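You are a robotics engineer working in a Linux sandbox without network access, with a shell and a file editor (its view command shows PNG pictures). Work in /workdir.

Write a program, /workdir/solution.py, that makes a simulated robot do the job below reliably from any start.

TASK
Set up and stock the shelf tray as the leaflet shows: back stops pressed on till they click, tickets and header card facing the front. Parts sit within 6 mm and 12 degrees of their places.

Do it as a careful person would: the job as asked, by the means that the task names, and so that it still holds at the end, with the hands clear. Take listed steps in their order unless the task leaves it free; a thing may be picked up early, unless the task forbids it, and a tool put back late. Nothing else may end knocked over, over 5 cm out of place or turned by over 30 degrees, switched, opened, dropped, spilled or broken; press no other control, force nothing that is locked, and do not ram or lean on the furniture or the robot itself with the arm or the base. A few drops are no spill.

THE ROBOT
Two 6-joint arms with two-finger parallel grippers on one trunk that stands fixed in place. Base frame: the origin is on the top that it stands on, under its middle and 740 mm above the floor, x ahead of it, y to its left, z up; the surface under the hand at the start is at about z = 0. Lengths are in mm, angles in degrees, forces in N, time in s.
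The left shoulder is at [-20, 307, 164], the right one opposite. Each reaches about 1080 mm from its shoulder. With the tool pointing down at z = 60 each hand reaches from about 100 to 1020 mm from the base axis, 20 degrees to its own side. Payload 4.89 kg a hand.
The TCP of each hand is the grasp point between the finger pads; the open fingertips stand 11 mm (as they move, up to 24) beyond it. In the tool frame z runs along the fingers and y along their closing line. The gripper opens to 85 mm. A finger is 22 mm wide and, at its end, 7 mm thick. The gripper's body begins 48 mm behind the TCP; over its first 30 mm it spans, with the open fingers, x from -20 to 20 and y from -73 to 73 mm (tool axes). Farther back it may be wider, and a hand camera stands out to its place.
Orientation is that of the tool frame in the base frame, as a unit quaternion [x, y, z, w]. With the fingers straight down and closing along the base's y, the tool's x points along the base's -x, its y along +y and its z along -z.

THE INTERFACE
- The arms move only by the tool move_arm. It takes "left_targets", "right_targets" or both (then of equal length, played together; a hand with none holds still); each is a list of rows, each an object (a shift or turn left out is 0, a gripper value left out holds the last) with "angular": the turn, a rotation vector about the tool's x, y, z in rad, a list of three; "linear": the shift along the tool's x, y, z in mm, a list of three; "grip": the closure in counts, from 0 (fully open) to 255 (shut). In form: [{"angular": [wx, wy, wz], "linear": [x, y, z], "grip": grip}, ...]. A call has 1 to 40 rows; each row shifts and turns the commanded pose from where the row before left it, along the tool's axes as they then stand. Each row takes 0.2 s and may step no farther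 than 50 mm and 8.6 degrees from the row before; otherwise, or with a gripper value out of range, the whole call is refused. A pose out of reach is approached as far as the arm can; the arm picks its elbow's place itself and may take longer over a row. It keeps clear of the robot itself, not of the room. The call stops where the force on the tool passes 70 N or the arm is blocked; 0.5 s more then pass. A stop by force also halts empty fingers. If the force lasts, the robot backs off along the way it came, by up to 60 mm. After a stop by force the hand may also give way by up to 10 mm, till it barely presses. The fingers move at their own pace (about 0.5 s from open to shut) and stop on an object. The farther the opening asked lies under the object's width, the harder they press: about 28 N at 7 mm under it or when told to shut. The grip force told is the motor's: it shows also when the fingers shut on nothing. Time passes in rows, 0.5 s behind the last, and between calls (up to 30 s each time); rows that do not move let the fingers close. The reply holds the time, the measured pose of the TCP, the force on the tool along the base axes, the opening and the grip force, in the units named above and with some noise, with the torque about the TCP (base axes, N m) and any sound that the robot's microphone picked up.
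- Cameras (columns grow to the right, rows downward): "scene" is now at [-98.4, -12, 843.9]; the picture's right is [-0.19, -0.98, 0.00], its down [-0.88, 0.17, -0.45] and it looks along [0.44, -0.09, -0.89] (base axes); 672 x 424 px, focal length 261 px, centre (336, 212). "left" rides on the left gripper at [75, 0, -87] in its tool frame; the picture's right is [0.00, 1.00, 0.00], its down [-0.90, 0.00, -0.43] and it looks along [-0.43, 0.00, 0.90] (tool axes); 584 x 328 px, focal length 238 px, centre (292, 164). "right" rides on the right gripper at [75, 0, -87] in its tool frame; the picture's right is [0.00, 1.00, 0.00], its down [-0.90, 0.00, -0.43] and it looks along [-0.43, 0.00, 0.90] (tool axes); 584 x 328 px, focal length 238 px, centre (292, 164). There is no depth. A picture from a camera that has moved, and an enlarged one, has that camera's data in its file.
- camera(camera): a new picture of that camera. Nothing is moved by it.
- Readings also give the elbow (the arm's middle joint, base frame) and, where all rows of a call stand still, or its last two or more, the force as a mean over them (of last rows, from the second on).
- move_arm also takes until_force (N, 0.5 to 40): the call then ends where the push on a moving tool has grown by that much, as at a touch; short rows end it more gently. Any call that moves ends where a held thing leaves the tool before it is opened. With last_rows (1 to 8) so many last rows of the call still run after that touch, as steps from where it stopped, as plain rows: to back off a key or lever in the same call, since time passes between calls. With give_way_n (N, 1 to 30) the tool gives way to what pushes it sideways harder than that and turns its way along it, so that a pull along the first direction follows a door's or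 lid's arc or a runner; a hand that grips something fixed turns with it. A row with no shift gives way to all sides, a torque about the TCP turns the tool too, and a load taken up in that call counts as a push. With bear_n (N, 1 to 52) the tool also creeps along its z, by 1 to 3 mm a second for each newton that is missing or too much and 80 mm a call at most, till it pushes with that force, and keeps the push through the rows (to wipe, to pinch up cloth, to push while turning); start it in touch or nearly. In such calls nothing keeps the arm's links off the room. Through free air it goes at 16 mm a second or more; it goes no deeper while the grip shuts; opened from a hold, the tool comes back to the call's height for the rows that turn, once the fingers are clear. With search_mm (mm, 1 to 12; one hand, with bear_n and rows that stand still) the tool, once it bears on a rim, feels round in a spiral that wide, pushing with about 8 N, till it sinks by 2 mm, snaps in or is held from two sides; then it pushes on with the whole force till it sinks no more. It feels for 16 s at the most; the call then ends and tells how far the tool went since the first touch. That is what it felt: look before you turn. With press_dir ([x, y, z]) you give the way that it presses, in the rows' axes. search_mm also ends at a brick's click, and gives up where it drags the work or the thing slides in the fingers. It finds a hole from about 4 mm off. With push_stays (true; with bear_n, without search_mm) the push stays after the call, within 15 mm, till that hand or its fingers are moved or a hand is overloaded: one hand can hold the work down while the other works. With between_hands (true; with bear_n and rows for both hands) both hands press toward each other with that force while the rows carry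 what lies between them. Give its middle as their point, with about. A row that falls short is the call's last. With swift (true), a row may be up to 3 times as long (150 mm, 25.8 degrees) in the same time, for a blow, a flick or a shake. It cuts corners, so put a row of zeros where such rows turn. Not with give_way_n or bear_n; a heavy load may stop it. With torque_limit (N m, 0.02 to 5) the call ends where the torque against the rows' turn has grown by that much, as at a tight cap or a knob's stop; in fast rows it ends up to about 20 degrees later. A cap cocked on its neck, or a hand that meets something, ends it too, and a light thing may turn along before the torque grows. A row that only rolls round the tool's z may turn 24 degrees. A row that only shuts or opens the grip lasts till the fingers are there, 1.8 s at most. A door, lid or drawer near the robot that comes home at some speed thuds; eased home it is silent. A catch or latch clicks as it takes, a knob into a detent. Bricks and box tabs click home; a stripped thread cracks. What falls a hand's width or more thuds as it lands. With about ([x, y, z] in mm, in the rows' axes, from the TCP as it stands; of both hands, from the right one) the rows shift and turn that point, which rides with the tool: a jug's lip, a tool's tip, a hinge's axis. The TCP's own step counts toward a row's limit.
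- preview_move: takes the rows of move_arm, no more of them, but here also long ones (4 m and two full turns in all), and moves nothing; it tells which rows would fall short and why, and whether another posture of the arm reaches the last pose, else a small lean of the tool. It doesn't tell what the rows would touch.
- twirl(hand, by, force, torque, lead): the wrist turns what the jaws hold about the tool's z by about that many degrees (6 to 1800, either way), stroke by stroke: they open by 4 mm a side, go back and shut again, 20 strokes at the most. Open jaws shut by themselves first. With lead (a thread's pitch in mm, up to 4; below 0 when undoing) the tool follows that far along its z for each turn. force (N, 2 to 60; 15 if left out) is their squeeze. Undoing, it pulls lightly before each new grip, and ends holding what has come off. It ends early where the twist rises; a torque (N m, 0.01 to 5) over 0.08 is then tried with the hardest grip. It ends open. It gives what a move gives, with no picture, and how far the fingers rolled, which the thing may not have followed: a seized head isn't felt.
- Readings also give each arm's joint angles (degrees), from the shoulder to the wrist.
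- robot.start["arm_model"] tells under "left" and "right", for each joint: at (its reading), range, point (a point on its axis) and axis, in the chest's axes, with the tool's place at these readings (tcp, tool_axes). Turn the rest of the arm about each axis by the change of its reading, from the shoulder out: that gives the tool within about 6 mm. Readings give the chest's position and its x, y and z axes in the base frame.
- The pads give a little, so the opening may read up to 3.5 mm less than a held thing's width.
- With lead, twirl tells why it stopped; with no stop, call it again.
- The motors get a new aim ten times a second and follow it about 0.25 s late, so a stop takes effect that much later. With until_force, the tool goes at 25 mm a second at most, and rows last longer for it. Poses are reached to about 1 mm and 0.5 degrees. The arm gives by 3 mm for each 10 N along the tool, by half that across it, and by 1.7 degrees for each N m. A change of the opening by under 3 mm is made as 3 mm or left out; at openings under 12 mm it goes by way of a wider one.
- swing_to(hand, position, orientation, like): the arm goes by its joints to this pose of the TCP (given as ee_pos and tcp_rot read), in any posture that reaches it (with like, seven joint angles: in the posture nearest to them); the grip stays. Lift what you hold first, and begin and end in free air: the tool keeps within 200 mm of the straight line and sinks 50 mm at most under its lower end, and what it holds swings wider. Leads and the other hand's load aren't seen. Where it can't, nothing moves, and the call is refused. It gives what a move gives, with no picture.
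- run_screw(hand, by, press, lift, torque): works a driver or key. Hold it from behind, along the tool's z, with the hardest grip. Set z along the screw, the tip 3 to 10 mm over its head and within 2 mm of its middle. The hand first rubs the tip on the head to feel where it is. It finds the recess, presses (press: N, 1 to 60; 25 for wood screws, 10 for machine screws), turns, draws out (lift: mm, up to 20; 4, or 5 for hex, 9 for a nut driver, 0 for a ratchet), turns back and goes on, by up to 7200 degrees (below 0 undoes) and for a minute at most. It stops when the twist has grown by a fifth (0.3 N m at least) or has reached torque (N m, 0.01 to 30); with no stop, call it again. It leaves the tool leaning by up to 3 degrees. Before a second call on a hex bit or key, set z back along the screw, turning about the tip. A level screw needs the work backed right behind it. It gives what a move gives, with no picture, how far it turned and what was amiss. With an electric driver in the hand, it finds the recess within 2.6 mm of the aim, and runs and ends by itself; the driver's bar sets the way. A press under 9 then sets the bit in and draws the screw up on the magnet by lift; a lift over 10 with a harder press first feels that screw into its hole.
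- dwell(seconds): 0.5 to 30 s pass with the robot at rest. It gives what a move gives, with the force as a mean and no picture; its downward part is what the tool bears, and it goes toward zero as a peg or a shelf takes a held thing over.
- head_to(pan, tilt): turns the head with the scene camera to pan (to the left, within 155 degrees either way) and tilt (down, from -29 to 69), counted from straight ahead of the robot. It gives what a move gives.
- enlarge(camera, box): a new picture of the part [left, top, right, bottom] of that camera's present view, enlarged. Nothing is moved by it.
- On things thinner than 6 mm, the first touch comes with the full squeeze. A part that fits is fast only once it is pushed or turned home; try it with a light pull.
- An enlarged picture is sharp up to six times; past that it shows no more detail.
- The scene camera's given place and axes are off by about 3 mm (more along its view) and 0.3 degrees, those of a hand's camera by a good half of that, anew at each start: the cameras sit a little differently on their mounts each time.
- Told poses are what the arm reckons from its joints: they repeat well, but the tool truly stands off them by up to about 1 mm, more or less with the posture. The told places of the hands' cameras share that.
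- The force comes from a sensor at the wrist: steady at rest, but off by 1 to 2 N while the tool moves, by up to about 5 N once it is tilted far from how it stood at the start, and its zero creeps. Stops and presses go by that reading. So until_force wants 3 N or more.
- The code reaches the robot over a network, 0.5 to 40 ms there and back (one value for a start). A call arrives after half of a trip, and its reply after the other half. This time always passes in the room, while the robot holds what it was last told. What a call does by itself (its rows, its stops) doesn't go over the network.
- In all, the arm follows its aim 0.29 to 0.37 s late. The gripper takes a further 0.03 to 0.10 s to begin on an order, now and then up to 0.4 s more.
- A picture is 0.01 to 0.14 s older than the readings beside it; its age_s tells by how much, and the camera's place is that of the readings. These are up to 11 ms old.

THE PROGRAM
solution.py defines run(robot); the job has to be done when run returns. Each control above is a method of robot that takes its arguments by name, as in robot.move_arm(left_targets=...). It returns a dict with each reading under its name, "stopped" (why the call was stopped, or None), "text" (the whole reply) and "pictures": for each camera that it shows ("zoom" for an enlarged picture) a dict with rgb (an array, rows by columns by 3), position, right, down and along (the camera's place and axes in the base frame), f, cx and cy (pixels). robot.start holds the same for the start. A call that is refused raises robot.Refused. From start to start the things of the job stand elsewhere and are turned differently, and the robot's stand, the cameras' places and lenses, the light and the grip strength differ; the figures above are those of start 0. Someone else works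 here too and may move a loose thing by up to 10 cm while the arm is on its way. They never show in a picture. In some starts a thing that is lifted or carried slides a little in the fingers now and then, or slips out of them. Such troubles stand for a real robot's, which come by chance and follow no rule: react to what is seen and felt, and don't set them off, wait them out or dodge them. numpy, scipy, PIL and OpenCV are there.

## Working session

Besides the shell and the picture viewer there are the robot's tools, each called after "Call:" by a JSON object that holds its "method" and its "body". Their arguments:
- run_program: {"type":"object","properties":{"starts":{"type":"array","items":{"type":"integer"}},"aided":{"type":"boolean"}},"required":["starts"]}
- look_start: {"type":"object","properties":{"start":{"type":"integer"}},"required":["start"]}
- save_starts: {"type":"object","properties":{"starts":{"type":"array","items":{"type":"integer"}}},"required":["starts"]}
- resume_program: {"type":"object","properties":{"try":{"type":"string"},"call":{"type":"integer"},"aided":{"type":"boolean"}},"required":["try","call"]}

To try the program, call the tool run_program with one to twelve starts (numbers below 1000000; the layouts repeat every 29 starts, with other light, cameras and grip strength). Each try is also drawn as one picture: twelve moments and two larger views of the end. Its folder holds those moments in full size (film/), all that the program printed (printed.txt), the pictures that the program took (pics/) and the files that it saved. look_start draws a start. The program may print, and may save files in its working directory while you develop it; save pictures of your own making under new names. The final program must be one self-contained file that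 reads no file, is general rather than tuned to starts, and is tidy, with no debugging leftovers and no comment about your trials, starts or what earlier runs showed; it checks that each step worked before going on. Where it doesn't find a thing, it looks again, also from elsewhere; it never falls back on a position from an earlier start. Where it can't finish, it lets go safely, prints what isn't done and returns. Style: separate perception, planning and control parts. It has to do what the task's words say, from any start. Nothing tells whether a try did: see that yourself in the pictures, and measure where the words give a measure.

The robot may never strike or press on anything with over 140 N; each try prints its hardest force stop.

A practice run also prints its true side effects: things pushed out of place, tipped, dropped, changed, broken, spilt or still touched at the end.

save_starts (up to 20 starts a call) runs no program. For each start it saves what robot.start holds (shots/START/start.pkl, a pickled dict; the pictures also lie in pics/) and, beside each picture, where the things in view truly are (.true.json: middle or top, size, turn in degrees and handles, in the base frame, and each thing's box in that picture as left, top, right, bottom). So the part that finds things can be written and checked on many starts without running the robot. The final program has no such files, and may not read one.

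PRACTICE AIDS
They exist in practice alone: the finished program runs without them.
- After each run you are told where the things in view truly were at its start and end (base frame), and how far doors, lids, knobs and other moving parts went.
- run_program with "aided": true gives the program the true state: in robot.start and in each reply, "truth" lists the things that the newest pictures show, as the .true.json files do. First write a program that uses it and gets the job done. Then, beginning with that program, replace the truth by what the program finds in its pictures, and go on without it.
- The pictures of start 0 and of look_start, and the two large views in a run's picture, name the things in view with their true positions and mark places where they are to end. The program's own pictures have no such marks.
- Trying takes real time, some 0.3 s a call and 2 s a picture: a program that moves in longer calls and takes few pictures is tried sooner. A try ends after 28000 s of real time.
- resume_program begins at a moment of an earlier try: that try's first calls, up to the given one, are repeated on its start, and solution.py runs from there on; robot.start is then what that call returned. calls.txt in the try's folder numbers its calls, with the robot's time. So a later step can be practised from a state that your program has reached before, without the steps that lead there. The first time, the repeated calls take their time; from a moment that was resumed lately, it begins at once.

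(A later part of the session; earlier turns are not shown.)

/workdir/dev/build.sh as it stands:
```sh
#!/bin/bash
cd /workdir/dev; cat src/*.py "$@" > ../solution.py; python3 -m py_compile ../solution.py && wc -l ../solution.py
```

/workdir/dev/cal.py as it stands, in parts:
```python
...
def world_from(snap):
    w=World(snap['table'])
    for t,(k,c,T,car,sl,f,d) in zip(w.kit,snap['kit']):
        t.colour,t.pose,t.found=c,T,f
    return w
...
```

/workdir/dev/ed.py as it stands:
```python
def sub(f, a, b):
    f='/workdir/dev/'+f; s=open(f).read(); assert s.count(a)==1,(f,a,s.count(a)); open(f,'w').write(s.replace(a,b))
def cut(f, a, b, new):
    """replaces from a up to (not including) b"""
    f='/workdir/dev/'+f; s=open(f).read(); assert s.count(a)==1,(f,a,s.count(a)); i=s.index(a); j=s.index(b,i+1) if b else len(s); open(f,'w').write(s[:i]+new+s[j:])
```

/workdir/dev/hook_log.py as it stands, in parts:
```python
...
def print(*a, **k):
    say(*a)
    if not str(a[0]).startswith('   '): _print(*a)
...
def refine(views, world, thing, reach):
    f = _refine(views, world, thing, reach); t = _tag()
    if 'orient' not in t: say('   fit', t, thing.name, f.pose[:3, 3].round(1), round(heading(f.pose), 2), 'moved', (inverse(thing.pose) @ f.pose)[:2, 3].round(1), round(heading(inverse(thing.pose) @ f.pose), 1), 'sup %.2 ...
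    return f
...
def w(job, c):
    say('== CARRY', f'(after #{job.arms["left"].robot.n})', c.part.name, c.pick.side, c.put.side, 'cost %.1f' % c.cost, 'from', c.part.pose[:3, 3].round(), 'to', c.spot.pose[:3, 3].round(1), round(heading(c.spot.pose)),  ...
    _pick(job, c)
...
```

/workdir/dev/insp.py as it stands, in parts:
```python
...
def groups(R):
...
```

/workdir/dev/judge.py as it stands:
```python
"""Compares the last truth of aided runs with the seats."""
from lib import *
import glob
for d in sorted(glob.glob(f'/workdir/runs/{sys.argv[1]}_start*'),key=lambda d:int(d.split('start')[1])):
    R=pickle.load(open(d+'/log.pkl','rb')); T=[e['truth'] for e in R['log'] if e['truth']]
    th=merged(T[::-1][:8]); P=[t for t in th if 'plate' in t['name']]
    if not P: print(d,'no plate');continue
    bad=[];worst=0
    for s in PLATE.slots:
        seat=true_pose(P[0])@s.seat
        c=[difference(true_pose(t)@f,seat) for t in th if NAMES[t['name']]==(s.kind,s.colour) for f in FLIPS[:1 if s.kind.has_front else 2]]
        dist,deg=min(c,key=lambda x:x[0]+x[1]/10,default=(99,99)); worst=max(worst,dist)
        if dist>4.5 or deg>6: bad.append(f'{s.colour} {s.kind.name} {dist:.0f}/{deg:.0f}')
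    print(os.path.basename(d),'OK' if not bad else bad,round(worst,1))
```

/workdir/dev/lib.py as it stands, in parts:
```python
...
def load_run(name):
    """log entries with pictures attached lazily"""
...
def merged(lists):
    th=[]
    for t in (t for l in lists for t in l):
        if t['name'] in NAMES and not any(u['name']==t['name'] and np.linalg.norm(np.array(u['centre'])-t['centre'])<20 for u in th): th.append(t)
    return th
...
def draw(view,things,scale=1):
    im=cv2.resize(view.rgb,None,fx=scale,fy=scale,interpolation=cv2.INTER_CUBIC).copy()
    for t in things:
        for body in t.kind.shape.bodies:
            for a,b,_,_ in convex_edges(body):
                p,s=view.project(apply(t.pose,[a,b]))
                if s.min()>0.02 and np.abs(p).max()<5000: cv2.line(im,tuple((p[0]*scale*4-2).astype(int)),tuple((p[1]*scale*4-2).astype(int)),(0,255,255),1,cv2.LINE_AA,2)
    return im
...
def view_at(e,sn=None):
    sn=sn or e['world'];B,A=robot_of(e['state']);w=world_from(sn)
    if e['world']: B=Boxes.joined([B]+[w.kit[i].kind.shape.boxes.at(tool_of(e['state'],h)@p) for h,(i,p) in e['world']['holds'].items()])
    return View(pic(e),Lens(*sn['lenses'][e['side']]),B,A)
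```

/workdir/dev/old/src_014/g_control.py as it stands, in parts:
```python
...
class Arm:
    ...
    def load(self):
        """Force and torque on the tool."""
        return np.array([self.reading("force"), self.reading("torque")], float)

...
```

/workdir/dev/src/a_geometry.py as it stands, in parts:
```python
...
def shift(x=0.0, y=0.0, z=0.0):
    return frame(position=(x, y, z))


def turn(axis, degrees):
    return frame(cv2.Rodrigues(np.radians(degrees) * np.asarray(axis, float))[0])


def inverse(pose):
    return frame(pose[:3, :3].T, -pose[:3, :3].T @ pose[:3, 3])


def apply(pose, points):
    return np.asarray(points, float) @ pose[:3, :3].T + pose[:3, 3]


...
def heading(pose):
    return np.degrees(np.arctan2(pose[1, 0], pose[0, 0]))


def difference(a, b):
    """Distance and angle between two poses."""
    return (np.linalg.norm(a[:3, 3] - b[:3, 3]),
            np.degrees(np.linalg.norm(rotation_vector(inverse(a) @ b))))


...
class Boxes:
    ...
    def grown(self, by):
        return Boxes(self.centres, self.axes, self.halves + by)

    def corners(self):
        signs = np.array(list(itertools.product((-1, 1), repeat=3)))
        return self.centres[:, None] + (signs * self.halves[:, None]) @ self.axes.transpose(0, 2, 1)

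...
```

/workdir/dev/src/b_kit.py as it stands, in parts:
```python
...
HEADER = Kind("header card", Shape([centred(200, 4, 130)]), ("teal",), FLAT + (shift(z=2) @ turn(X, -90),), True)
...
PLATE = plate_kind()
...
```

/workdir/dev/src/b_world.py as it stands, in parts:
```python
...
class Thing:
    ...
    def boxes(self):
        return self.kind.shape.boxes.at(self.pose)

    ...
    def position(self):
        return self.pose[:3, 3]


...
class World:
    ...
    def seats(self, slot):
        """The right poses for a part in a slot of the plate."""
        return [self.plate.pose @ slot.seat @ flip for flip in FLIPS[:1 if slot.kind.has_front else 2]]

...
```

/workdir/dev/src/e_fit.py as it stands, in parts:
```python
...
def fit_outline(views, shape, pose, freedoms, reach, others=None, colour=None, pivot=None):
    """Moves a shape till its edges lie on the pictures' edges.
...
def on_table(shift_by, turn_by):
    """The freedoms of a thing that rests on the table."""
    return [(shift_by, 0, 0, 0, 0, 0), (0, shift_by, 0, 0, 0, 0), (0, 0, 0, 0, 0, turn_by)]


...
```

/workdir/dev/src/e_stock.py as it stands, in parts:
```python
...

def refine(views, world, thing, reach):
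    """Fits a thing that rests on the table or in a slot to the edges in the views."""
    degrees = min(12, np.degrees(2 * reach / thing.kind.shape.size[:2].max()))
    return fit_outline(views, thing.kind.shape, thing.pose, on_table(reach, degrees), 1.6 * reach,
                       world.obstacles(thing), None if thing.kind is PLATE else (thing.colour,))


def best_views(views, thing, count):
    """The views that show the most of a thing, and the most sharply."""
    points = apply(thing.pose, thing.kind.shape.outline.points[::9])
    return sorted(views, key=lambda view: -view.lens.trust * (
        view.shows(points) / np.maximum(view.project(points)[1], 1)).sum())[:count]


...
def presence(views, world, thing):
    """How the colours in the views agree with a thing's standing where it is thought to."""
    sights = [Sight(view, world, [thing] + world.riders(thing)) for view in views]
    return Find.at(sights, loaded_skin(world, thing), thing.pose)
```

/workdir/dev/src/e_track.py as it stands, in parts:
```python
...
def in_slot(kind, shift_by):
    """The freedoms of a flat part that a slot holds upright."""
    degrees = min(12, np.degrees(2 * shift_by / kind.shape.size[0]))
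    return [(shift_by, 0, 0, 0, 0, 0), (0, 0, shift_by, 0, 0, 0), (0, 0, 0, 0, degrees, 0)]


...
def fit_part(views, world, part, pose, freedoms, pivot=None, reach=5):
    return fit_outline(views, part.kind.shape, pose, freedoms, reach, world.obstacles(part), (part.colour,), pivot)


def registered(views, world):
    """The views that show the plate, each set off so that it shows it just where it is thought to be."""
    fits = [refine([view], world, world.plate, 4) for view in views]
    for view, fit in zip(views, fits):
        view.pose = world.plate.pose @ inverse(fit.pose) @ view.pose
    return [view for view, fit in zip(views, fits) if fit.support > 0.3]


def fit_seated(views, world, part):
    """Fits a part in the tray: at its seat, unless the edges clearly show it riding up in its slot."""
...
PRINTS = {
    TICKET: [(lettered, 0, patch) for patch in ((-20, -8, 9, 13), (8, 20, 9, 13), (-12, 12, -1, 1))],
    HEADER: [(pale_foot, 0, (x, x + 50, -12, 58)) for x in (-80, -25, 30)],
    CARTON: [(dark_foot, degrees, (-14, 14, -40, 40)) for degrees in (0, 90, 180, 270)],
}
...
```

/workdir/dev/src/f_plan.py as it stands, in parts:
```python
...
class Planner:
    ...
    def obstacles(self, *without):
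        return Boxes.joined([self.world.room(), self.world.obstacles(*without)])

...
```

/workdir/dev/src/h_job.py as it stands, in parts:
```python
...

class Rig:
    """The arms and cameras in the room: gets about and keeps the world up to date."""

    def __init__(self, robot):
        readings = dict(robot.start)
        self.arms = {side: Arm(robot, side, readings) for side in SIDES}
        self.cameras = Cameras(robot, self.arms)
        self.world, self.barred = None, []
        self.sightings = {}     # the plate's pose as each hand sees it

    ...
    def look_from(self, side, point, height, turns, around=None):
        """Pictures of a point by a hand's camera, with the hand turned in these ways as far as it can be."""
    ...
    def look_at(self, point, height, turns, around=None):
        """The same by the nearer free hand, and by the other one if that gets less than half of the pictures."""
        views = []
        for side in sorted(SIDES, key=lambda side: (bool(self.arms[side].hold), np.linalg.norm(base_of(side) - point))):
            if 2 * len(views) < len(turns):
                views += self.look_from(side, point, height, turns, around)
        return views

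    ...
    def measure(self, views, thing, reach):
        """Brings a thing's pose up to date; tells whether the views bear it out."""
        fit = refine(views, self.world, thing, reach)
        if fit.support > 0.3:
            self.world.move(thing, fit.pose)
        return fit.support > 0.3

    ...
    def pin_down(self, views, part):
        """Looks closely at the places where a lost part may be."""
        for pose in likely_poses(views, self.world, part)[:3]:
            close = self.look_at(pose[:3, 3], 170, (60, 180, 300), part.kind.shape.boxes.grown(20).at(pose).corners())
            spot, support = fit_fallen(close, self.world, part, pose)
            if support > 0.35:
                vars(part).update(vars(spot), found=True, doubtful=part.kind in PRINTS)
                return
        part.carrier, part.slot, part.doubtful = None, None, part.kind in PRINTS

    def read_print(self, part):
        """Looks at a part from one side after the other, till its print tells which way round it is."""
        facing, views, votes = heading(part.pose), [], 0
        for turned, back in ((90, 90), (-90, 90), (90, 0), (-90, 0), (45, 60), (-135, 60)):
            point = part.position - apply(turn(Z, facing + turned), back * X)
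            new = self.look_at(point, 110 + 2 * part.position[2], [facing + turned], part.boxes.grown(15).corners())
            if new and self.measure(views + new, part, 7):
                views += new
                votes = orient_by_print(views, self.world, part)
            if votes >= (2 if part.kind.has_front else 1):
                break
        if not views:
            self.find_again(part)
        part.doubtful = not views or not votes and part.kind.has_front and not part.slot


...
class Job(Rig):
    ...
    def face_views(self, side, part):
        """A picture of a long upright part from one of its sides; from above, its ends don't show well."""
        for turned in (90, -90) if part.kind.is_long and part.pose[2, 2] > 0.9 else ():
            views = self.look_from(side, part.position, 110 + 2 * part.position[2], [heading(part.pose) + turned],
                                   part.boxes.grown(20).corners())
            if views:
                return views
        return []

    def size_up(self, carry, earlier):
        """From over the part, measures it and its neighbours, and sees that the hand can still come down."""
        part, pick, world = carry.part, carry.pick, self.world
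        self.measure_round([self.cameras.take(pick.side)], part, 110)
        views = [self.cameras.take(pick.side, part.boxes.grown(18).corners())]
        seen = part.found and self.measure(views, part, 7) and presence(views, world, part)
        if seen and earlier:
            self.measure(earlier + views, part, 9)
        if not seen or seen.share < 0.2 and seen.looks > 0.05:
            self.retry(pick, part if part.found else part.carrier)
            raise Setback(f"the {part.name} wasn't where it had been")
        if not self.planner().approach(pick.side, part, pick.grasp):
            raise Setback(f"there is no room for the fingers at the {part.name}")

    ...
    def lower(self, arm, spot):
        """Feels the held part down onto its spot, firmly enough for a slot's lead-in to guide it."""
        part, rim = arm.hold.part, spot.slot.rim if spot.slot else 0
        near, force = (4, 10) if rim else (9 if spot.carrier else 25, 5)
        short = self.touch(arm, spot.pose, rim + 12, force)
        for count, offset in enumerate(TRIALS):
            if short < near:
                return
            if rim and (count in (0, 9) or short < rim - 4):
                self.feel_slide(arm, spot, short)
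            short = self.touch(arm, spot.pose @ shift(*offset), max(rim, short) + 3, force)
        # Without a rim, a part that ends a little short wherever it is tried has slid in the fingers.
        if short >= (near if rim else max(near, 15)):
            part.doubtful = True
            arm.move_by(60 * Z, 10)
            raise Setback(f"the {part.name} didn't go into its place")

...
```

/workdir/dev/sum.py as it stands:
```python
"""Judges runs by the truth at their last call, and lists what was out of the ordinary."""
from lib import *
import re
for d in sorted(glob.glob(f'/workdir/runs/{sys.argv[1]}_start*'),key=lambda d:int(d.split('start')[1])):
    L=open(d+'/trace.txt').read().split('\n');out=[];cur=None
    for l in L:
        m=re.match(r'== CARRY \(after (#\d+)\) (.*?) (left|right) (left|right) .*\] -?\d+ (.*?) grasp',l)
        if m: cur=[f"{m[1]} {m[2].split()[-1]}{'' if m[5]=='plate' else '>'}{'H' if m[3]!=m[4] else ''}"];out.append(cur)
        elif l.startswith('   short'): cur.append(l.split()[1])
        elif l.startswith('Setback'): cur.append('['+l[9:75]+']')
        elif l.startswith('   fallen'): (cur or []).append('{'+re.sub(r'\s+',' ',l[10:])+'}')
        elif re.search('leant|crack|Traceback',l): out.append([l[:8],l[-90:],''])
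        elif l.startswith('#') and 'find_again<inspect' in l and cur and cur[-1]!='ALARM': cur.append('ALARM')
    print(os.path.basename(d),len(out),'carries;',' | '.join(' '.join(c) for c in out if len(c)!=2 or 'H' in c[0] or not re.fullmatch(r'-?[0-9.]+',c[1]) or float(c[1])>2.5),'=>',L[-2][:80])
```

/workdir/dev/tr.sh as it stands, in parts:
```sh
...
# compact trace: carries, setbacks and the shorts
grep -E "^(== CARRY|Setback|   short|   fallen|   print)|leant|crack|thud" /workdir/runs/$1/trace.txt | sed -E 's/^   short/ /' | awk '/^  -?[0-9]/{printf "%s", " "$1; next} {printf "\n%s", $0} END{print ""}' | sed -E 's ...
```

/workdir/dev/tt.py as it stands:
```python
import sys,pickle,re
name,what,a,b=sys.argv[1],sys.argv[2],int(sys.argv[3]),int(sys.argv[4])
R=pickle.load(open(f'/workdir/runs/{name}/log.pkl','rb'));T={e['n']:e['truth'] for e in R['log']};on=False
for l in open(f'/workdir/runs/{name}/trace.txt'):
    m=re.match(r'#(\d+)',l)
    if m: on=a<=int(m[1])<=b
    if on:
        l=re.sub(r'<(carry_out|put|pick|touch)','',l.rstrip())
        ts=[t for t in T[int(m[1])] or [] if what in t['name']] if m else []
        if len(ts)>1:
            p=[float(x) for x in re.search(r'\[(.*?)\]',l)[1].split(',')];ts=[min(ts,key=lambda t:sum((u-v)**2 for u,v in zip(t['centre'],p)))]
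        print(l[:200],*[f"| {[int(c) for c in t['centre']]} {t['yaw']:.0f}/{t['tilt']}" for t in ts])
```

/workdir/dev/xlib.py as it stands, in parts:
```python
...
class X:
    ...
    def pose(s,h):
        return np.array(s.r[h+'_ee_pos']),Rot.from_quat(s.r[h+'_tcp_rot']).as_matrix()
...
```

Call:
{"method": "run_program", "body": {"starts": [71,72,75,76,77,78], "aided": true}}

```text
start 71: the program ran to its end; ended at 1187 s after 407 calls; force stops 0; side effects: none; picture: runs/031_start71/film.png
truly, at the start (base frame, mm): shelf tray plate middle [328.0, 200.0, 18.0], turned -90.0 degrees; lane divider middle [250.0, 377.0, 36.0], turned -4.0 degrees; lane divider middle [253.0, 411.0, 36.0], turned -4.0 degrees; lane divider middle [255.0, 445.0, 36.0], turned -4.0 degrees; lane divider middle [257.0, 479.0, 36.0], turned -4.0 degrees; front fence middle [490.0, 168.0, 26.0], turned -93.0 degrees; header card middle [418.0, -176.0, 73.0], turned -75.0 degrees; mini liner carton middle [367.0, 9.0, 44.0], turned 175.0 degrees; purple price ticket middle [288.0, -166.0, 24.0], turned -82.0 degrees; cotton swab carton middle [165.0, -16.0, 44.0], turned 178.0 degrees; green price ticket middle [267.0, -17.0, 24.0], turned -82.0 degrees; fabric plaster carton middle [149.0, 108.0, 44.0], turned -37.0 degrees; red price ticket middle [278.0, -91.0, 24.0], turned -82.0 degrees; back stop middle [171.0, 598.0, 8.0], turned 156.0 degrees; back stop middle [243.0, 565.0, 36.0], turned -126.0 degrees; back stop middle [396.0, 584.0, 8.0], turned -95.0 degrees
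truly, at the end (base frame, mm): shelf tray plate middle [328.0, 200.0, 18.0], turned -90.0 degrees; lane divider middle [335.0, 237.0, 40.0], turned 0.0 degrees; lane divider middle [335.0, 163.0, 40.0], turned 0.0 degrees; lane divider middle [336.0, 89.0, 40.0], turned 0.0 degrees; lane divider middle [335.0, 311.0, 40.0], turned 0.0 degrees; front fence middle [266.0, 200.0, 30.0], turned -90.0 degrees; header card middle [411.0, 200.0, 77.0], turned -90.0 degrees; mini liner carton middle [295.0, 273.0, 56.0], turned 91.0 degrees; purple price ticket middle [242.0, 274.0, 28.0], turned -90.0 degrees; cotton swab carton middle [294.0, 200.0, 56.0], turned -90.0 degrees; green price ticket middle [242.0, 199.0, 28.0], turned -91.0 degrees; fabric plaster carton middle [294.0, 125.0, 56.0], turned -90.0 degrees; red price ticket middle [242.0, 126.0, 28.0], turned -90.0 degrees; back stop middle [328.0, 126.0, 48.0], turned -90.0 degrees; back stop middle [328.0, 274.0, 48.0], turned -90.0 degrees; back stop middle [328.0, 200.0, 48.0], turned 90.0 degrees
Setback: the back stop slipped out of the fingers.
Setback: the purple carton slipped out of the fingers.
The tray is set up and stocked.

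start 72: the program ran to its end; ended at 1078 s after 375 calls; force stops 0; side effects: none; picture: runs/031_start72/film.png
truly, at the start (base frame, mm): shelf tray plate middle [328.0, 100.0, 18.0], turned -90.0 degrees; lane divider middle [261.0, 294.0, 36.0], turned -8.0 degrees; lane divider middle [265.0, 328.0, 36.0], turned -8.0 degrees; lane divider middle [270.0, 362.0, 36.0], turned -8.0 degrees; lane divider middle [275.0, 395.0, 36.0], turned -8.0 degrees; front fence middle [473.0, 84.0, 26.0], turned -87.0 degrees; header card middle [450.0, -217.0, 73.0], turned -90.0 degrees; mini liner carton middle [359.0, -170.0, 44.0], turned -81.0 degrees; purple price ticket middle [266.0, -247.0, 24.0], turned -93.0 degrees; cotton swab carton middle [83.0, -83.0, 44.0], turned 178.0 degrees; green price ticket middle [274.0, -97.0, 24.0], turned -93.0 degrees; fabric plaster carton middle [631.0, -126.0, 44.0], turned -8.0 degrees; red price ticket middle [270.0, -172.0, 24.0], turned -93.0 degrees; back stop middle [265.0, 503.0, 8.0], turned 31.0 degrees; back stop middle [335.0, 492.0, 36.0], turned -87.0 degrees; shelf tray leaflet middle [618.0, 156.0, 133.0], turned -90.0 degrees
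truly, at the end (base frame, mm): shelf tray plate middle [328.0, 100.0, 18.0], turned -90.0 degrees; lane divider middle [336.0, 211.0, 40.0], turned 0.0 degrees; lane divider middle [336.0, 137.0, 40.0], turned 0.0 degrees; lane divider middle [336.0, 63.0, 40.0], turned 0.0 degrees; lane divider middle [336.0, -11.0, 40.0], turned 0.0 degrees; front fence middle [266.0, 100.0, 30.0], turned -90.0 degrees; header card middle [411.0, 100.0, 77.0], turned -90.0 degrees; mini liner carton middle [296.0, 174.0, 56.0], turned -90.0 degrees; purple price ticket middle [242.0, 174.0, 28.0], turned -90.0 degrees; cotton swab carton middle [295.0, 100.0, 56.0], turned 90.0 degrees; green price ticket middle [242.0, 100.0, 28.0], turned -90.0 degrees; fabric plaster carton middle [295.0, 25.0, 56.0], turned 90.0 degrees; red price ticket middle [242.0, 26.0, 28.0], turned -90.0 degrees; back stop middle [328.0, 26.0, 48.0], turned 90.0 degrees; back stop middle [328.0, 100.0, 48.0], turned 90.0 degrees; back stop middle [328.0, 174.0, 48.0], turned -90.0 degrees
Setback: there is no room for the fingers at the red carton.
The tray is set up and stocked.

start 75: the program ran to its end; ended at 1073 s after 363 calls; force stops 0; side effects: none; picture: runs/031_start75/film.png
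truly, at the start (base frame, mm): shelf tray plate middle [309.0, -28.0, 18.0], turned 92.0 degrees; lane divider middle [395.0, 181.0, 36.0], turned -17.0 degrees; lane divider middle [405.0, 214.0, 36.0], turned -17.0 degrees; lane divider middle [415.0, 246.0, 36.0], turned -17.0 degrees; lane divider middle [425.0, 279.0, 36.0], turned -17.0 degrees; front fence middle [473.0, -6.0, 26.0], turned -99.0 degrees; header card middle [539.0, -287.0, 73.0], turned -120.0 degrees; mini liner carton middle [187.0, -371.0, 44.0], turned 175.0 degrees; purple price ticket middle [269.0, -374.0, 24.0], turned -91.0 degrees; cotton swab carton middle [401.0, -451.0, 44.0], turned 99.0 degrees; green price ticket middle [272.0, -224.0, 24.0], turned -91.0 degrees; fabric plaster carton middle [342.0, -277.0, 44.0], turned -171.0 degrees; red price ticket middle [270.0, -299.0, 24.0], turned -91.0 degrees; back stop middle [229.0, 411.0, 8.0], turned -131.0 degrees; back stop middle [194.0, 323.0, 36.0], turned -117.0 degrees; back stop middle [453.0, 417.0, 36.0], turned -50.0 degrees
truly, at the end (base frame, mm): shelf tray plate middle [309.0, -28.0, 18.0], turned 92.0 degrees; lane divider middle [305.0, -139.0, 40.0], turned 2.0 degrees; lane divider middle [303.0, -65.0, 40.0], turned 2.0 degrees; lane divider middle [300.0, 8.0, 40.0], turned 2.0 degrees; lane divider middle [298.0, 83.0, 40.0], turned 2.0 degrees; front fence middle [372.0, -26.0, 30.0], turned -88.0 degrees; header card middle [226.0, -31.0, 77.0], turned 92.0 degrees; mini liner carton middle [344.0, -102.0, 56.0], turned 92.0 degrees; purple price ticket middle [397.0, -99.0, 28.0], turned 91.0 degrees; cotton swab carton middle [341.0, -27.0, 56.0], turned 92.0 degrees; green price ticket middle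 [394.0, -26.0, 28.0], turned 92.0 degrees; fabric plaster carton middle [339.0, 47.0, 56.0], turned -88.0 degrees; red price ticket middle [392.0, 49.0, 28.0], turned 92.0 degrees; back stop middle [306.0, 46.0, 48.0], turned 92.0 degrees; back stop middle [309.0, -28.0, 48.0], turned -88.0 degrees; back stop middle [311.0, -102.0, 48.0], turned -88.0 degrees
The tray is set up and stocked.

start 76: the program ran to its end; ended at 1049 s after 375 calls; force stops 0; side effects: none; picture: runs/031_start76/film.png
truly, at the start (base frame, mm): shelf tray plate middle [328.0, 0.0, 18.0], turned -90.0 degrees; lane divider middle [340.0, 181.0, 36.0], turned -1.0 degrees; lane divider middle [340.0, 215.0, 36.0], turned -1.0 degrees; lane divider middle [341.0, 249.0, 36.0], turned -1.0 degrees; lane divider middle [342.0, 283.0, 36.0], turned -1.0 degrees; front fence middle [463.0, -17.0, 26.0], turned -91.0 degrees; header card middle [477.0, -297.0, 73.0], turned -108.0 degrees; mini liner carton middle [355.0, -262.0, 44.0], turned 163.0 degrees; purple price ticket middle [230.0, -404.0, 24.0], turned -105.0 degrees; cotton swab carton middle [394.0, -491.0, 44.0], turned -103.0 degrees; green price ticket middle [269.0, -259.0, 24.0], turned -105.0 degrees; fabric plaster carton middle [171.0, -138.0, 44.0], turned 145.0 degrees; red price ticket middle [249.0, -331.0, 24.0], turned -105.0 degrees; back stop middle [145.0, 280.0, 8.0], turned -46.0 degrees; back stop middle [306.0, 422.0, 36.0], turned -116.0 degrees; back stop middle [387.0, 343.0, 36.0], turned -110.0 degrees
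truly, at the end (base frame, mm): shelf tray plate middle [328.0, 0.0, 18.0], turned -90.0 degrees; lane divider middle [335.0, -111.0, 40.0], turned 0.0 degrees; lane divider middle [336.0, -37.0, 40.0], turned 0.0 degrees; lane divider middle [336.0, 36.0, 40.0], turned 0.0 degrees; lane divider middle [336.0, 111.0, 40.0], turned 0.0 degrees; front fence middle [266.0, 1.0, 30.0], turned -90.0 degrees; header card middle [411.0, -1.0, 77.0], turned -90.0 degrees; mini liner carton middle [295.0, 73.0, 56.0], turned 90.0 degrees; purple price ticket middle [242.0, 73.0, 28.0], turned -90.0 degrees; cotton swab carton middle [295.0, -1.0, 56.0], turned -90.0 degrees; green price ticket middle [242.0, 0.0, 28.0], turned -90.0 degrees; fabric plaster carton middle [295.0, -74.0, 56.0], turned 89.0 degrees; red price ticket middle [243.0, -75.0, 28.0], turned -90.0 degrees; back stop middle [328.0, -74.0, 48.0], turned -90.0 degrees; back stop middle [328.0, 0.0, 48.0], turned -90.0 degrees; back stop middle [328.0, 74.0, 48.0], turned -90.0 degrees
The tray is set up and stocked.

start 77: the program ran to its end; ended at 1587 s after 561 calls; force stops 0; side effects: none; picture: runs/031_start77/film.png
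truly, at the start (base frame, mm): shelf tray plate middle [262.0, 182.0, 18.0], turned 80.0 degrees; lane divider middle [271.0, 403.0, 36.0], turned -23.0 degrees; lane divider middle [284.0, 434.0, 36.0], turned -23.0 degrees; lane divider middle [297.0, 465.0, 36.0], turned -23.0 degrees; lane divider middle [310.0, 497.0, 36.0], turned -23.0 degrees; front fence middle [483.0, 243.0, 26.0], turned -106.0 degrees; header card middle [518.0, -117.0, 73.0], turned -87.0 degrees; mini liner carton middle [378.0, -92.0, 44.0], turned 155.0 degrees; purple price ticket middle [265.0, -187.0, 24.0], turned -91.0 degrees; cotton swab carton middle [237.0, -281.0, 44.0], turned 42.0 degrees; green price ticket middle [268.0, -37.0, 24.0], turned -91.0 degrees; fabric plaster carton middle [177.0, -136.0, 44.0], turned 161.0 degrees; red price ticket middle [267.0, -112.0, 24.0], turned -91.0 degrees; back stop middle [138.0, 580.0, 36.0], turned -87.0 degrees; back stop middle [349.0, 607.0, 36.0], turned -114.0 degrees; back stop middle [452.0, 514.0, 8.0], turned 148.0 degrees
truly, at the end (base frame, mm): shelf tray plate middle [262.0, 182.0, 18.0], turned 80.0 degrees; lane divider middle [273.0, 293.0, 40.0], turned 171.0 degrees; lane divider middle [260.0, 220.0, 40.0], turned 171.0 degrees; lane divider middle [236.0, 74.0, 40.0], turned -10.0 degrees; lane divider middle [249.0, 147.0, 40.0], turned -9.0 degrees; front fence middle [324.0, 172.0, 30.0], turned -100.0 degrees; header card middle [180.0, 196.0, 77.0], turned 80.0 degrees; mini liner carton middle [283.0, 104.0, 56.0], turned 81.0 degrees; cotton swab carton middle [296.0, 177.0, 56.0], turned 80.0 degrees; green price ticket middle [347.0, 168.0, 28.0], turned 81.0 degrees; fabric plaster carton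 middle [308.0, 250.0, 56.0], turned 80.0 degrees; back stop middle [262.0, 182.0, 48.0], turned -100.0 degrees; back stop middle [250.0, 109.0, 48.0], turned -99.0 degrees; back stop middle [274.0, 255.0, 48.0], turned 80.0 degrees; ticket holder middle [267.0, -112.0, 10.0], turned -91.0 degrees; fence holder middle [483.0, 242.0, 10.0], turned -106.0 degrees
Setback: the header card didn't go into its place.
The tray is set up and stocked.

start 78: the program ran to its end; ended at 1511 s after 573 calls; force stops 0; side effects: none; picture: runs/031_start78/film.png
truly, at the start (base frame, mm): shelf tray plate middle [298.0, 49.0, 18.0], turned -10.0 degrees; lane divider middle [438.0, 287.0, 36.0], turned 18.0 degrees; lane divider middle [428.0, 320.0, 36.0], turned 18.0 degrees; lane divider middle [417.0, 352.0, 36.0], turned 18.0 degrees; lane divider middle [407.0, 384.0, 36.0], turned 18.0 degrees; front fence middle [518.0, 91.0, 26.0], turned -90.0 degrees; header card middle [407.0, -214.0, 73.0], turned -109.0 degrees; mini liner carton middle [347.0, -417.0, 44.0], turned -109.0 degrees; purple price ticket middle [277.0, -285.0, 24.0], turned -89.0 degrees; cotton swab carton middle [565.0, -213.0, 44.0], turned -179.0 degrees; green price ticket middle [276.0, -135.0, 24.0], turned -89.0 degrees; fabric plaster carton middle [91.0, -138.0, 44.0], turned -157.0 degrees; red price ticket middle [276.0, -210.0, 24.0], turned -89.0 degrees; back stop middle [428.0, 520.0, 8.0], turned 105.0 degrees; shelf tray leaflet middle [674.0, 204.0, 133.0], turned -86.0 degrees; card holder middle [407.0, -214.0, 20.0], turned -109.0 degrees
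truly, at the end (base frame, mm): shelf tray plate middle [298.0, 49.0, 18.0], turned -10.0 degrees; lane divider middle [409.0, 36.0, 40.0], turned 80.0 degrees; lane divider middle [336.0, 49.0, 40.0], turned 80.0 degrees; lane divider middle [263.0, 63.0, 40.0], turned 80.0 degrees; lane divider middle [190.0, 76.0, 40.0], turned 80.0 degrees; front fence middle [287.0, -12.0, 30.0], turned -10.0 degrees; header card middle [314.0, 131.0, 77.0], turned -10.0 degrees; mini liner carton middle [220.0, 29.0, 56.0], turned 170.0 degrees; purple price ticket middle [210.0, -23.0, 28.0], turned -10.0 degrees; cotton swab carton middle [293.0, 15.0, 56.0], turned 169.0 degrees; green price ticket middle [283.0, -36.0, 28.0], turned -11.0 degrees; fabric plaster carton middle [366.0, 1.0, 56.0], turned 170.0 degrees; red price ticket middle [356.0, -50.0, 28.0], turned -11.0 degrees; back stop middle [371.0, 35.0, 48.0], turned 170.0 degrees; back stop middle [225.0, 62.0, 48.0], turned -10.0 degrees; back stop middle [298.0, 49.0, 48.0], turned -10.0 degrees
Setback: the divider wasn't where it had been.
The tray is set up and stocked.
```

```bash
cd /workdir/dev; python3 judge.py 031; python3 sum.py 031 | cut -c1-900; python3 errs.py 031 | cut -c1-150
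```

```text
031_start71 OK 1.6
031_start72 OK 1.0
031_start75 OK 1.5
031_start76 OK 1.6
031_start77 OK 1.9
031_start78 OK 2.7
031_start71 18 carries; #68 stopH 2.0 | #105 stop [the back stop slipped out of the fingers.] {back stop 3 [324.4 694.3 36. ] up [-0. -0. 1.] head -117 None sup 0.52} | #256 carton [the purple carton slipped out of the fingers.] {purple carton 3 [366. 10.8 44. ] up [ 0. -0. 1.] head 176 None sup 0.69} => The tray is set up and stocked.
031_start72 18 carries; #95 stopH 1.1 | #233 carton [there is no room for the fingers at the red carton.] | #237 carton> 12.7 | #333 card 5.2 5.0 0.0 => The tray is set up and stocked.
031_start75 16 carries; #83 stopH 2.5 => The tray is set up and stocked.
031_start76 17 carries; #68 stop 4.6 3.1 1.4 | #143 divider 3.7 | #281 ticket 2.8 => The tray is set up and stocked.
031_start77 19 carries; #139 divider 10.3 0.1 9.2 4.2 -1.6 -1.5 | #328 card 16.6 -0.6 18.1 -1.3 13.2 -2.8 12.9 -3.6 15.2 -4.0 13.4 -4.7 19.4 -4.6 15.1 -5.1 16.9 -5.3 5.2 -4.5 9.9 -4.6 5.1 -4.9 10.1 -6.4 11.5 -5.3 10.1 -6.0 7.4 -4.8 16.1 -7.5 15.0 -8.4 14.7 -8.3 14.8 -8.4 14.7 -8.2 14.8 -8.2 10.2 [the header card didn't go into its place.] | #474 card> 3.3 {header card 3 [ 521. -128.9 89.1] up [-0.01 0.17 0.99] head 93 None sup 0.53} => The tray is set up and stocked.
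031_start78 19 carries; #120 divider 3.8 | #185 divider {divider 3 [190.5 72.6 45.7] up [0.02 0.1 0.99] head -100 None sup 0.48} [the divider wasn't where it had been.] | #317 ticket 6.3 0.2 7.6 -0.0 | #340 ticket 4.9 0.1 -0.0 | #372 card 24.1 -8.4 24.2 24.1 24.4 0.4 ALARM {header card 3 [314.2 129.5 77. ] up [-0. 0. 1.] head -10 plate sup 0.52} ALARM {header card 3 [314.1 129.4 77. ] up [-0. 0. 1.] head -10 plate sup 0.53} ALARM {header card 3 [314.4 129.7 77. ] up [-0. -0. 1.] head -10 plate sup 0.52} ALARM {header card 3 [314.3 129.9 77. ] up [-0. -0. 1.] head -10 plate sup 0.53} ALARM {header card 3 [314.3 129.7 77. ] up [-0. -0. 1.] head -10 plate sup 0.54} ALARM {header card 3 [314. 129.8 77. ] up [-0. 0. 1.] head -10 plate sup 0.55} => The tray is set up and stocked.
back stop 18 hold mean [-0.  -0.  -0.2] sd [0.5 0.4 0.8] | aim mean [-0.2  0.3] sd [0.6 1.1] | total sd [0.4 1. ]
     031_start76 77 left [-0.3 -0.2 -3.1] [ 0.2 -0.2] 0
divider 26 hold mean [ 0.2 -0.1  0.3] sd [0.6 0.4 0.3] | aim mean [-0.   0.4] sd [1.5 0.7] | total sd [1.6 0.5]
     031_start77 122 left [-0.2  0.9  0.2] [-3.4 -0.3] 0
     031_start78 145 left [ 0.7 -0.7 -0.2] [2.1 1.4] 0
     031_start78 159 left [ 1.  -0.4  0.2] [1.7 0.9] 0
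     031_start78 173 left [0.7 0.  0.3] [2.4 0.5] 0
fence 6 hold mean [ 0.6  0.1 -0.1] sd [0.7 0.1 0.3] | aim mean [-0.3 -0. ] sd [0.8 1.1] | total sd [0.7 1. ]
carton 18 hold mean [ 0.1 -0.  -0.2] sd [0.8 0.3 0.4] | aim mean [-0.4 -0. ] sd [0.7 0.8] | total sd [0.8 0.9]
ticket 18 hold mean [ 0.  -0.1 -0.3] sd [0.3 0.6 0.7] | aim mean [-0.3 -0.4] sd [1.  0.8] | total sd [0.9 0.9]
header card 7 hold mean [ 1.1 -0.1 -1. ] sd [2.3 0.3 1.9] | aim mean [-0.4 -0.1] sd [1.1 1.3] | total sd [2.9 1.3]
     031_start72 345 left [ 0.1 -0.1 -5.6] [-0.3  0.1] 0
     031_start77 340 left [ 6.6  0.5 -0.2] [ 0.8 -1.5] 0
```

```bash
cd /workdir/dev; for s in 77 78; do echo "--- $s"; grep "calibrated\|take_aim" ../runs/031_start$s/trace.txt | sed -E 's/np.float64|array|measure<take_aim<put<carry_out plate//g' | cut -c1-110 | head -9; done; python3 tt.py 031_start77 "header card" 318 346 | grep -v "measure_round\|presence" | sed -E 's/ F\[.*\] T\[[^]]*\]//' | cut -c1-150
```

```text
--- 77
   calibrated 4 (([-0.1 ,  0.02, -4.2 , -0.12, -0.08, -0.02]), ([263.3, 181.4,   0. ]), (80.48))
   calibrated 4 (([ 0.16,  1.14, -0.71, -0.04,  0.01, -0.02]), ([262.6, 182.1,   0. ]), (80.42))
   fit  [263.1 181.2   0. ] 80.46 moved [-0.9 -0.6] 0.0 sup 0.77 910 [0.17 0.14 0.12]
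   fit  [263.2 181.3   0. ] 80.52 moved [-0.  0.] 0.0 sup 0.80 1070 [0.11 0.14 0.1 ]
   fit  [263.7 181.5   0. ] 80.48 moved [ 0.2 -0.4] -0.0 sup 0.77 922 [0.14 0.13 0.11]
   fit  [262.8 181.2   0. ] 80.5 moved [-0.3  0.6] 0.0 sup 0.79 1117 [0.11 0.13 0.08]
   fit  [263.  181.2   0. ] 80.44 moved [-0.2  0.1] -0.0 sup 0.78 946 [0.12 0.14 0.09]
   fit  [263.7 181.4   0. ] 80.47 moved [ 0.1 -0.4] 0.0 sup 0.80 852 [0.12 0.14 0.09]
   fit  [264.  181.1   0. ] 80.54 moved [-0.1 -0.3] 0.1 sup 0.80 899 [0.11 0.15 0.09]
--- 78
   calibrated 4 (([ 0.55, -0.51, -0.79, -0.12,  0.11,  0.04]), ([298.1,  47.3,   0. ]), (-9.96))
   calibrated 4 (([ 0.01, -0.1 , -2.65, -0.  , -0.04, -0.03]), ([298.9,  48. ,   0. ]), (-10.25))
   fit  [298.8  47.5   0. ] -9.99 moved [ 0.  -0.5] 0.3 sup 0.77 888 [0.13 0.17 0.12]
   fit  [298.5  47.2   0. ] -9.9 moved [ 0.2 -0.1] 0.1 sup 0.78 1086 [0.12 0.11 0.08]
   fit  [297.2  46.9   0. ] -10.17 moved [-0.9 -0.5] -0.2 sup 0.78 911 [0.12 0.14 0.11]
   fit  [299.3  47.8   0. ] -10.01 moved [1.3 0.9] 0.0 sup 0.80 1101 [0.12 0.09 0.07]
   fit  [299.1  47.3   0. ] -9.97 moved [0.6 0. ] 0.0 sup 0.83 1028 [0.12 0.09 0.07]
   fit  [298.8  46.6   0. ] -9.98 moved [ 0.6 -0.7] -0.0 sup 0.82 932 [0.12 0.1  0.07]
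   fit  [298.8  46.6   0. ] -9.96 moved [ 0.6 -0.4] 0.0 sup 0.82 863 [0.14 0.1  0.08]
#318 t929 l travel<look_from<inspect [302.7, 134.5, 199.6] g84.7/0.0 | [518, -117, 73] -87/0
   fit measure<inspect plate [263.4 181.6   0. ] 80.42 moved [-0.6 -1.2] -0.0 sup 0.79 1517 [0.11 0.14 0.08]
#320 t936 l travel<look_from<inspect [199.8, 126.9, 686.2] g84.7/0.1 | [518, -117, 73] -87/0
#321 t942 r travel<look_from<inspect [313.3, 214.5, 200.2] g85.1/0.0 | [518, -117, 73] -87/0
#323 t949 r travel<look_from<inspect [209.4, 149.7, 200.6] g85.1/0.0 | [518, -117, 73] -87/0
   fit measure<inspect plate [262.4 182.1   0. ] 80.43 moved [0.3 1.1] 0.0 sup 0.78 1580 [0.1  0.14 0.07]
   fit registered<inspect plate [263.7 181.7   0. ] 80.52 moved [-0.2 -1.4] 0.1 sup 0.80 670 [0.17 0.18 0.12]
   fit registered<inspect plate [263.1 181.5   0. ] 80.4 moved [-0.4 -0.8] -0.0 sup 0.79 859 [0.14 0.2  0.1 ]
   fit registered<inspect plate [262.3 182.5   0. ] 80.43 moved [0.4 0.1] 0.0 sup 0.79 879 [0.14 0.21 0.1 ]
   fit registered<inspect plate [262.6 181.9   0. ] 80.35 moved [-0.1 -0.2] -0.1 sup 0.77 677 [0.17 0.19 0.12]
#325 t956 r travel<look_from<look_at<read_print<prepare [697.9, -105.7, 254.3] g85.1/0.0 | [518, -117, 73] -87/0
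   fit measure<read_print<prepare header card [ 516.7 -116.7   73. ] 92.59 moved [-1.   2.1] -0.2 sup 0.80 146 [0.19 0.19 0.19]
   print header card 1 votes 0 head -87 up 1.00
#327 t963 r travel<look_from<look_at<read_print<prepare [339.1, -124.6, 256.7] g85.1/0.0 | [518, -117, 73] -87/0
   fit measure<read_print<prepare header card [ 517.3 -116.6   73. ] -87.29 moved [-0.1  0.5] 0.1 sup 0.60 292 [0.14 0.14 0.13]
   print header card 2 votes 3 head -87 up 1.00
== CARRY (after #328) header card left left cost 2.5 from [ 517. -117.   73.] to [179.5 196.1  77. ] 80 plate grasp [ 0.  0. 61.] [ 0.  0. -1.] 4.0
#329 t968 r travel<look_from<face_views [201.8, -127.8, 686.2] g85.1/0.1 | [518, -117, 73] -87/0
#330 t972 l travel<look_from<face_views [427.5, -121.2, 256.2] g84.7/0.1 | [518, -117, 73] -87/0
#332 t976 l travel [517.0, -116.8, 224.3] g17.3/0.0 | [518, -117, 73] -87/0
   fit measure<size_up header card [ 518.3 -122.7   73. ] -87.08 moved [3.7 1.5] 0.2 sup 0.85 86 [0.27 2.33 0.24]
   fit measure<size_up header card [ 518.1 -124.6   73. ] -87.2 moved [ 1.9 -0.3] -0.1 sup 0.61 196 [0.17 1.49 0.17]
#335 t982 l feel<grip [518.3, -125.3, 135.1] g17.3/0.0 | [518, -117, 73] -87/0
#336 t983 l set_gap<take_hold<grip [518.4, -125.3, 135.0] g4.0/37.2 | [518, -117, 73] -87/0
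#337 t985 l move_by [518.0, -125.0, 165.2] g4.0/36.6 | [518, -117, 103] -87/0
#338 t992 l travel [180.1, 196.5, 228.7] g4.0/36.7 | [179, 190, 166] 80/0
   fit measure<take_aim plate [262.9 182.3   0. ] 80.46 moved [ 0.3 -0.5] 0.0 sup 0.76 368 [0.32 0.24 0.23]
#340 t995 l feel<lower [180.6, 196.1, 175.3] g4.0/36.9 | [179, 189, 113] 80/0
#341 t1000 l feel<lower [180.8, 196.4, 155.7] g4.0/37.1 TOUCH20 | [179, 187, 95] 80/4
   short 16.6 [-0.4 -0.2] [0.1 0.3 0.2]
#342 t1001 l move_by<feel_slide<lower [180.5, 197.3, 185.5] g4.0/37.3 | [179, 187, 125] 81/4
#343 t1003 l feel<feel_slide<lower [185.0, 195.9, 182.3] g4.0/36.7 | [183, 186, 121] 81/4
#344 t1008 l feel<feel_slide<lower [185.7, 195.5, 162.5] g4.0/36.6 TOUCH24 | [184, 189, 101] 81/0
   short -0.6 [ 0.6 -0.7] [ 0.  -0.6  0.3]
#345 t1009 l move_by<lower [184.9, 195.2, 169.4] g4.0/37.3 | [184, 188, 108] 81/0
#346 t1010 l feel<lower [180.3, 196.3, 166.3] g4.0/36.3 | [179, 189, 105] 80/1
```

```bash
cd /workdir/dev; cat > /tmp/a.py <<'E'
import sys; sys.path.insert(0,'/workdir/dev')
from insp import *
R=load_run('031_start77')
e=[e for e in R['pics'] if e['n']==331][0]; w=world_from(e['world']); v=view_at(e)
h=[t for t in w.things if t.kind is HEADER][0]
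f=refine([v],w,h,9); print(f.pose[:3,3].round(1),f.doubt.round(2),f.support,f.count)
a=draw(v,[h],1.3)
R=load_run('031_start78'); G=groups(R); g=G[-3]; w=world_from(g[-1]['world']); V=registered([view_at(e,g[-1]['world']) for e in g],w)
h=[t for t in w.kit if t.kind is HEADER][0]; h.found=True
for v in V: f=fit_seated([v],w,h); print(round(f.support,2),f.count)
b=[draw(v,[],0.65) for v in V]
b=np.vstack([np.hstack(b[:2]),np.hstack(b[2:4])]); b=cv2.resize(b,(a.shape[1],b.shape[0]))
cv2.imwrite('/tmp/t.png',np.vstack([a,b])[...,::-1])
E
python3 /tmp/a.py
```

```text
[ 517.6 -117.5   73. ] [0.2  0.68 0.23] 0.5117860363837602 109
0.35 68
0.35 137
0.32 63
0.21 134
```

View /tmp/t.png

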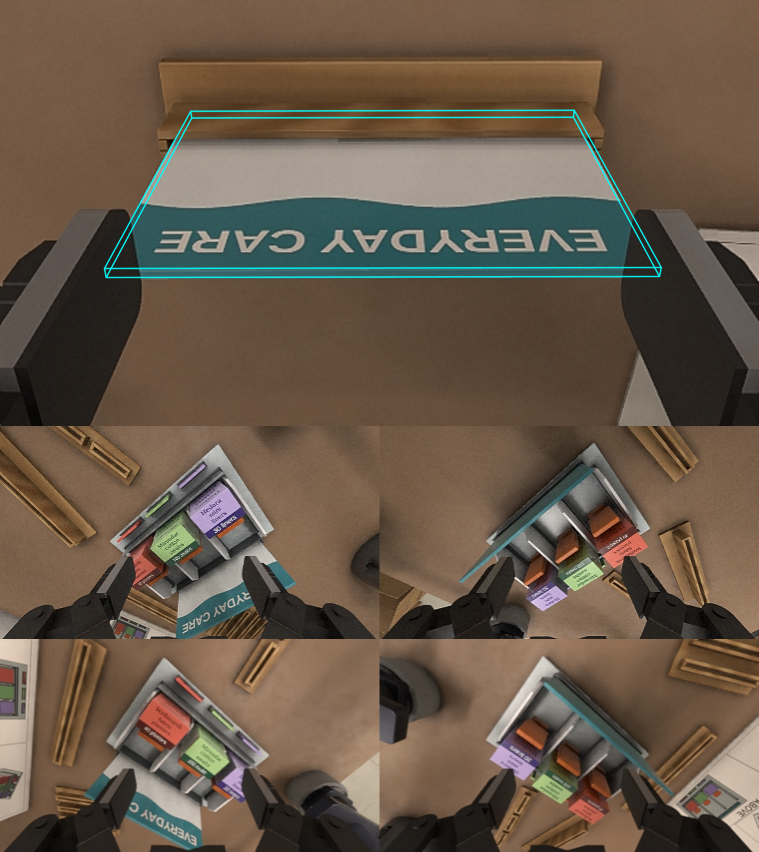

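```bash
cd /workdir/dev; cat > /tmp/e.py <<'E'
import sys; sys.path.insert(0,'/workdir/dev')
from ed import *
F='src/e_stock.py'
cut(F,'def refine(','def best_views','''def edge_paints(thing):
    """The colours that tell a thing's edges from others. The plate and the header card have more than one."""
    return None if thing.kind in (PLATE, HEADER) else (thing.colour,)


def refine(views, world, thing, reach):
    """Fits a thing that rests on the table or in a slot to the edges in the views, as far as they tell."""
    degrees = min(12, np.degrees(2 * reach / thing.kind.shape.size[:2].max()))
    pivot = shift(*thing.position) @ turn(Z, heading(thing.pose))
    fit = fit_outline(views, thing.kind.shape, thing.pose, on_table(reach, degrees), 1.6 * reach,
                      world.obstacles(thing), edge_paints(thing), pivot)
    unsure = (inverse(pivot) @ fit.pose)[:2, 3] * (fit.doubt[:2] > 1.3)
    fit.pose = pivot @ shift(*-unsure) @ inverse(pivot) @ fit.pose
    return fit


''')
sub('src/e_track.py',"world.obstacles(part), (part.colour,), pivot)","world.obstacles(part), edge_paints(part), pivot)")
F='src/h_job.py'
sub(F,'''                vars(part).update(vars(spot), found=True, doubtful=part.kind in PRINTS)
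''','''                stayed = spot.slot and spot.slot is part.slot
                vars(part).update(vars(spot), found=True, doubtful=part.doubtful if stayed else part.kind in PRINTS)
''')
sub(F,'''            point = part.position - apply(turn(Z, facing + turned), back * X)
            new = self.look_at(point, 110 + 2 * part.position[2], [facing + turned], part.boxes.grown(15).corners())
''','''            new = self.look_at(*side_view(part, facing + turned, back))
''')
sub(F,'''            views = self.look_from(side, part.position, 110 + 2 * part.position[2], [heading(part.pose) + turned],
                                   part.boxes.grown(20).corners())
''','''            views = self.look_from(side, *side_view(part, heading(part.pose) + turned, 90))
''')
sub(F,'''class Rig:
''','''def side_view(part, degrees, back):
    """The point, height, turns and field for a look at a part in this direction, aimed so far in front of it."""
    point = part.position - apply(turn(Z, degrees), back * X)
    return point, 110 + 2 * part.position[2], [degrees], part.boxes.grown(18).corners()


class Rig:
''')
sub(F,'''        seen = part.found and self.measure(views, part, 7) and presence(views, world, part)
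        if seen and earlier:
            self.measure(earlier + views, part, 9)
''','''        seen = (part.found and refine(views, world, part, 7).support > 0.3 and self.measure(earlier + views, part, 7)
                and presence(views, world, part))
''')
sub(F,"near, force = (4, 10) if rim else","near, force = (2.5 if part.kind.is_long else 4, 10) if rim else")
E
python3 /tmp/e.py; cat > /tmp/a.py <<'E'
import sys; sys.path.insert(0,'/workdir/dev')
import lib
from insp import *
import glob
opts={'none':lambda t:None,'teal':lambda t:('teal',),'both':lambda t:('teal','grey')}
orig=lib.edge_paints
for d in sorted(glob.glob(f'/workdir/runs/{sys.argv[1]}_start*')):
    R=load_run(os.path.basename(d)); g=groups(R)[-1]; w=world_from(g[-1]['world']); V=registered([view_at(e,g[-1]['world']) for e in g],w)
    h=[t for t in w.kit if t.kind is HEADER][0]; out=[]
    if not h.slot or h.carrier is not w.plate: continue
    h.found=True
    for k,f in opts.items():
        lib.edge_paints=lambda t:f(t) if t.kind is HEADER else orig(t)
        a=fit_seated(V,w,h)
        seat=w.seats(h.slot)[0]
        off=[fit_part(V,w,h,p,in_slot(HEADER,1),p,2).support for p in (seat@shift(10,0,12)@turn(Y,7),seat@shift(-10,0,12)@turn(Y,-7))]
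        out.append(f'{k} {a.support:.2f} d{difference(a.pose,seat)[0]:.1f} off {max(off):.2f}')
    print(os.path.basename(d),' | '.join(out))
E
(python3 /tmp/a.py 030 > /tmp/o1 & python3 /tmp/a.py 031 > /tmp/o2; wait); cat /tmp/o1 /tmp/o2
```

```text
030_start59 none 0.63 d7.1 off 0.29 | teal 0.40 d6.6 off 0.15 | both 0.36 d0.3 off 0.15
030_start60 none 0.79 d0.7 off 0.21 | teal 0.48 d0.7 off 0.03 | both 0.55 d0.6 off 0.09
030_start62 none 0.84 d0.7 off 0.27 | teal 0.40 d0.7 off 0.05 | both 0.61 d0.7 off 0.13
030_start64 none 0.70 d3.7 off 0.31 | teal 0.39 d1.0 off 0.14 | both 0.42 d0.7 off 0.16
030_start67 none 0.56 d0.5 off 0.32 | teal 0.28 d0.4 off 0.12 | both 0.41 d0.5 off 0.19
030_start69 none 0.82 d0.3 off 0.30 | teal 0.55 d0.2 off 0.14 | both 0.53 d0.2 off 0.14
031_start71 none 0.63 d1.0 off 0.26 | teal 0.35 d0.9 off 0.05 | both 0.42 d0.9 off 0.13
031_start72 none 0.73 d0.6 off 0.27 | teal 0.37 d0.5 off 0.05 | both 0.51 d0.6 off 0.12
031_start75 none 0.62 d0.3 off 0.31 | teal 0.43 d0.5 off 0.14 | both 0.41 d0.3 off 0.17
031_start76 none 0.72 d0.8 off 0.27 | teal 0.44 d0.8 off 0.04 | both 0.51 d0.7 off 0.10
031_start77 none 0.84 d0.1 off 0.31 | teal 0.53 d0.1 off 0.13 | both 0.55 d0.0 off 0.15
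031_start78 none 0.51 d0.8 off 0.26 | teal 0.26 d0.8 off 0.04 | both 0.37 d0.6 off 0.12
```

```bash
cd /workdir/dev; cat > /tmp/a.py <<'E'
import sys; sys.path.insert(0,'/workdir/dev')
from lib import *
import glob
for d in sorted(glob.glob('/workdir/runs/03[01]_start*')):
    R=pickle.load(open(d+'/log.pkl','rb')); th=merged([e['truth'] for e in R['log'] if e['truth']][::-1][:8])
    print([t['tilt'] for t in th if t['name']=='header card'],end=' ')
E
python3 /tmp/a.py; cat > /tmp/e.py <<'E'
import sys; sys.path.insert(0,'/workdir/dev')
from ed import *
sub('src/e_stock.py','''    """The colours that tell a thing's edges from others. The plate and the header card have more than one."""
    return None if thing.kind in (PLATE, HEADER) else (thing.colour,)''','''    """The colours that tell a thing's edges from others: the header card is half white, the plate's slots are dark."""
    return {PLATE: None, HEADER: ("teal", "grey")}.get(thing.kind, (thing.colour,))''')
E
python3 /tmp/e.py; ./build.sh hook_log.py
```

```text
[0] [0] [0] [0] [0] [0] [0] [0] [0] [0] [0] [0] 2472 ../solution.py
```

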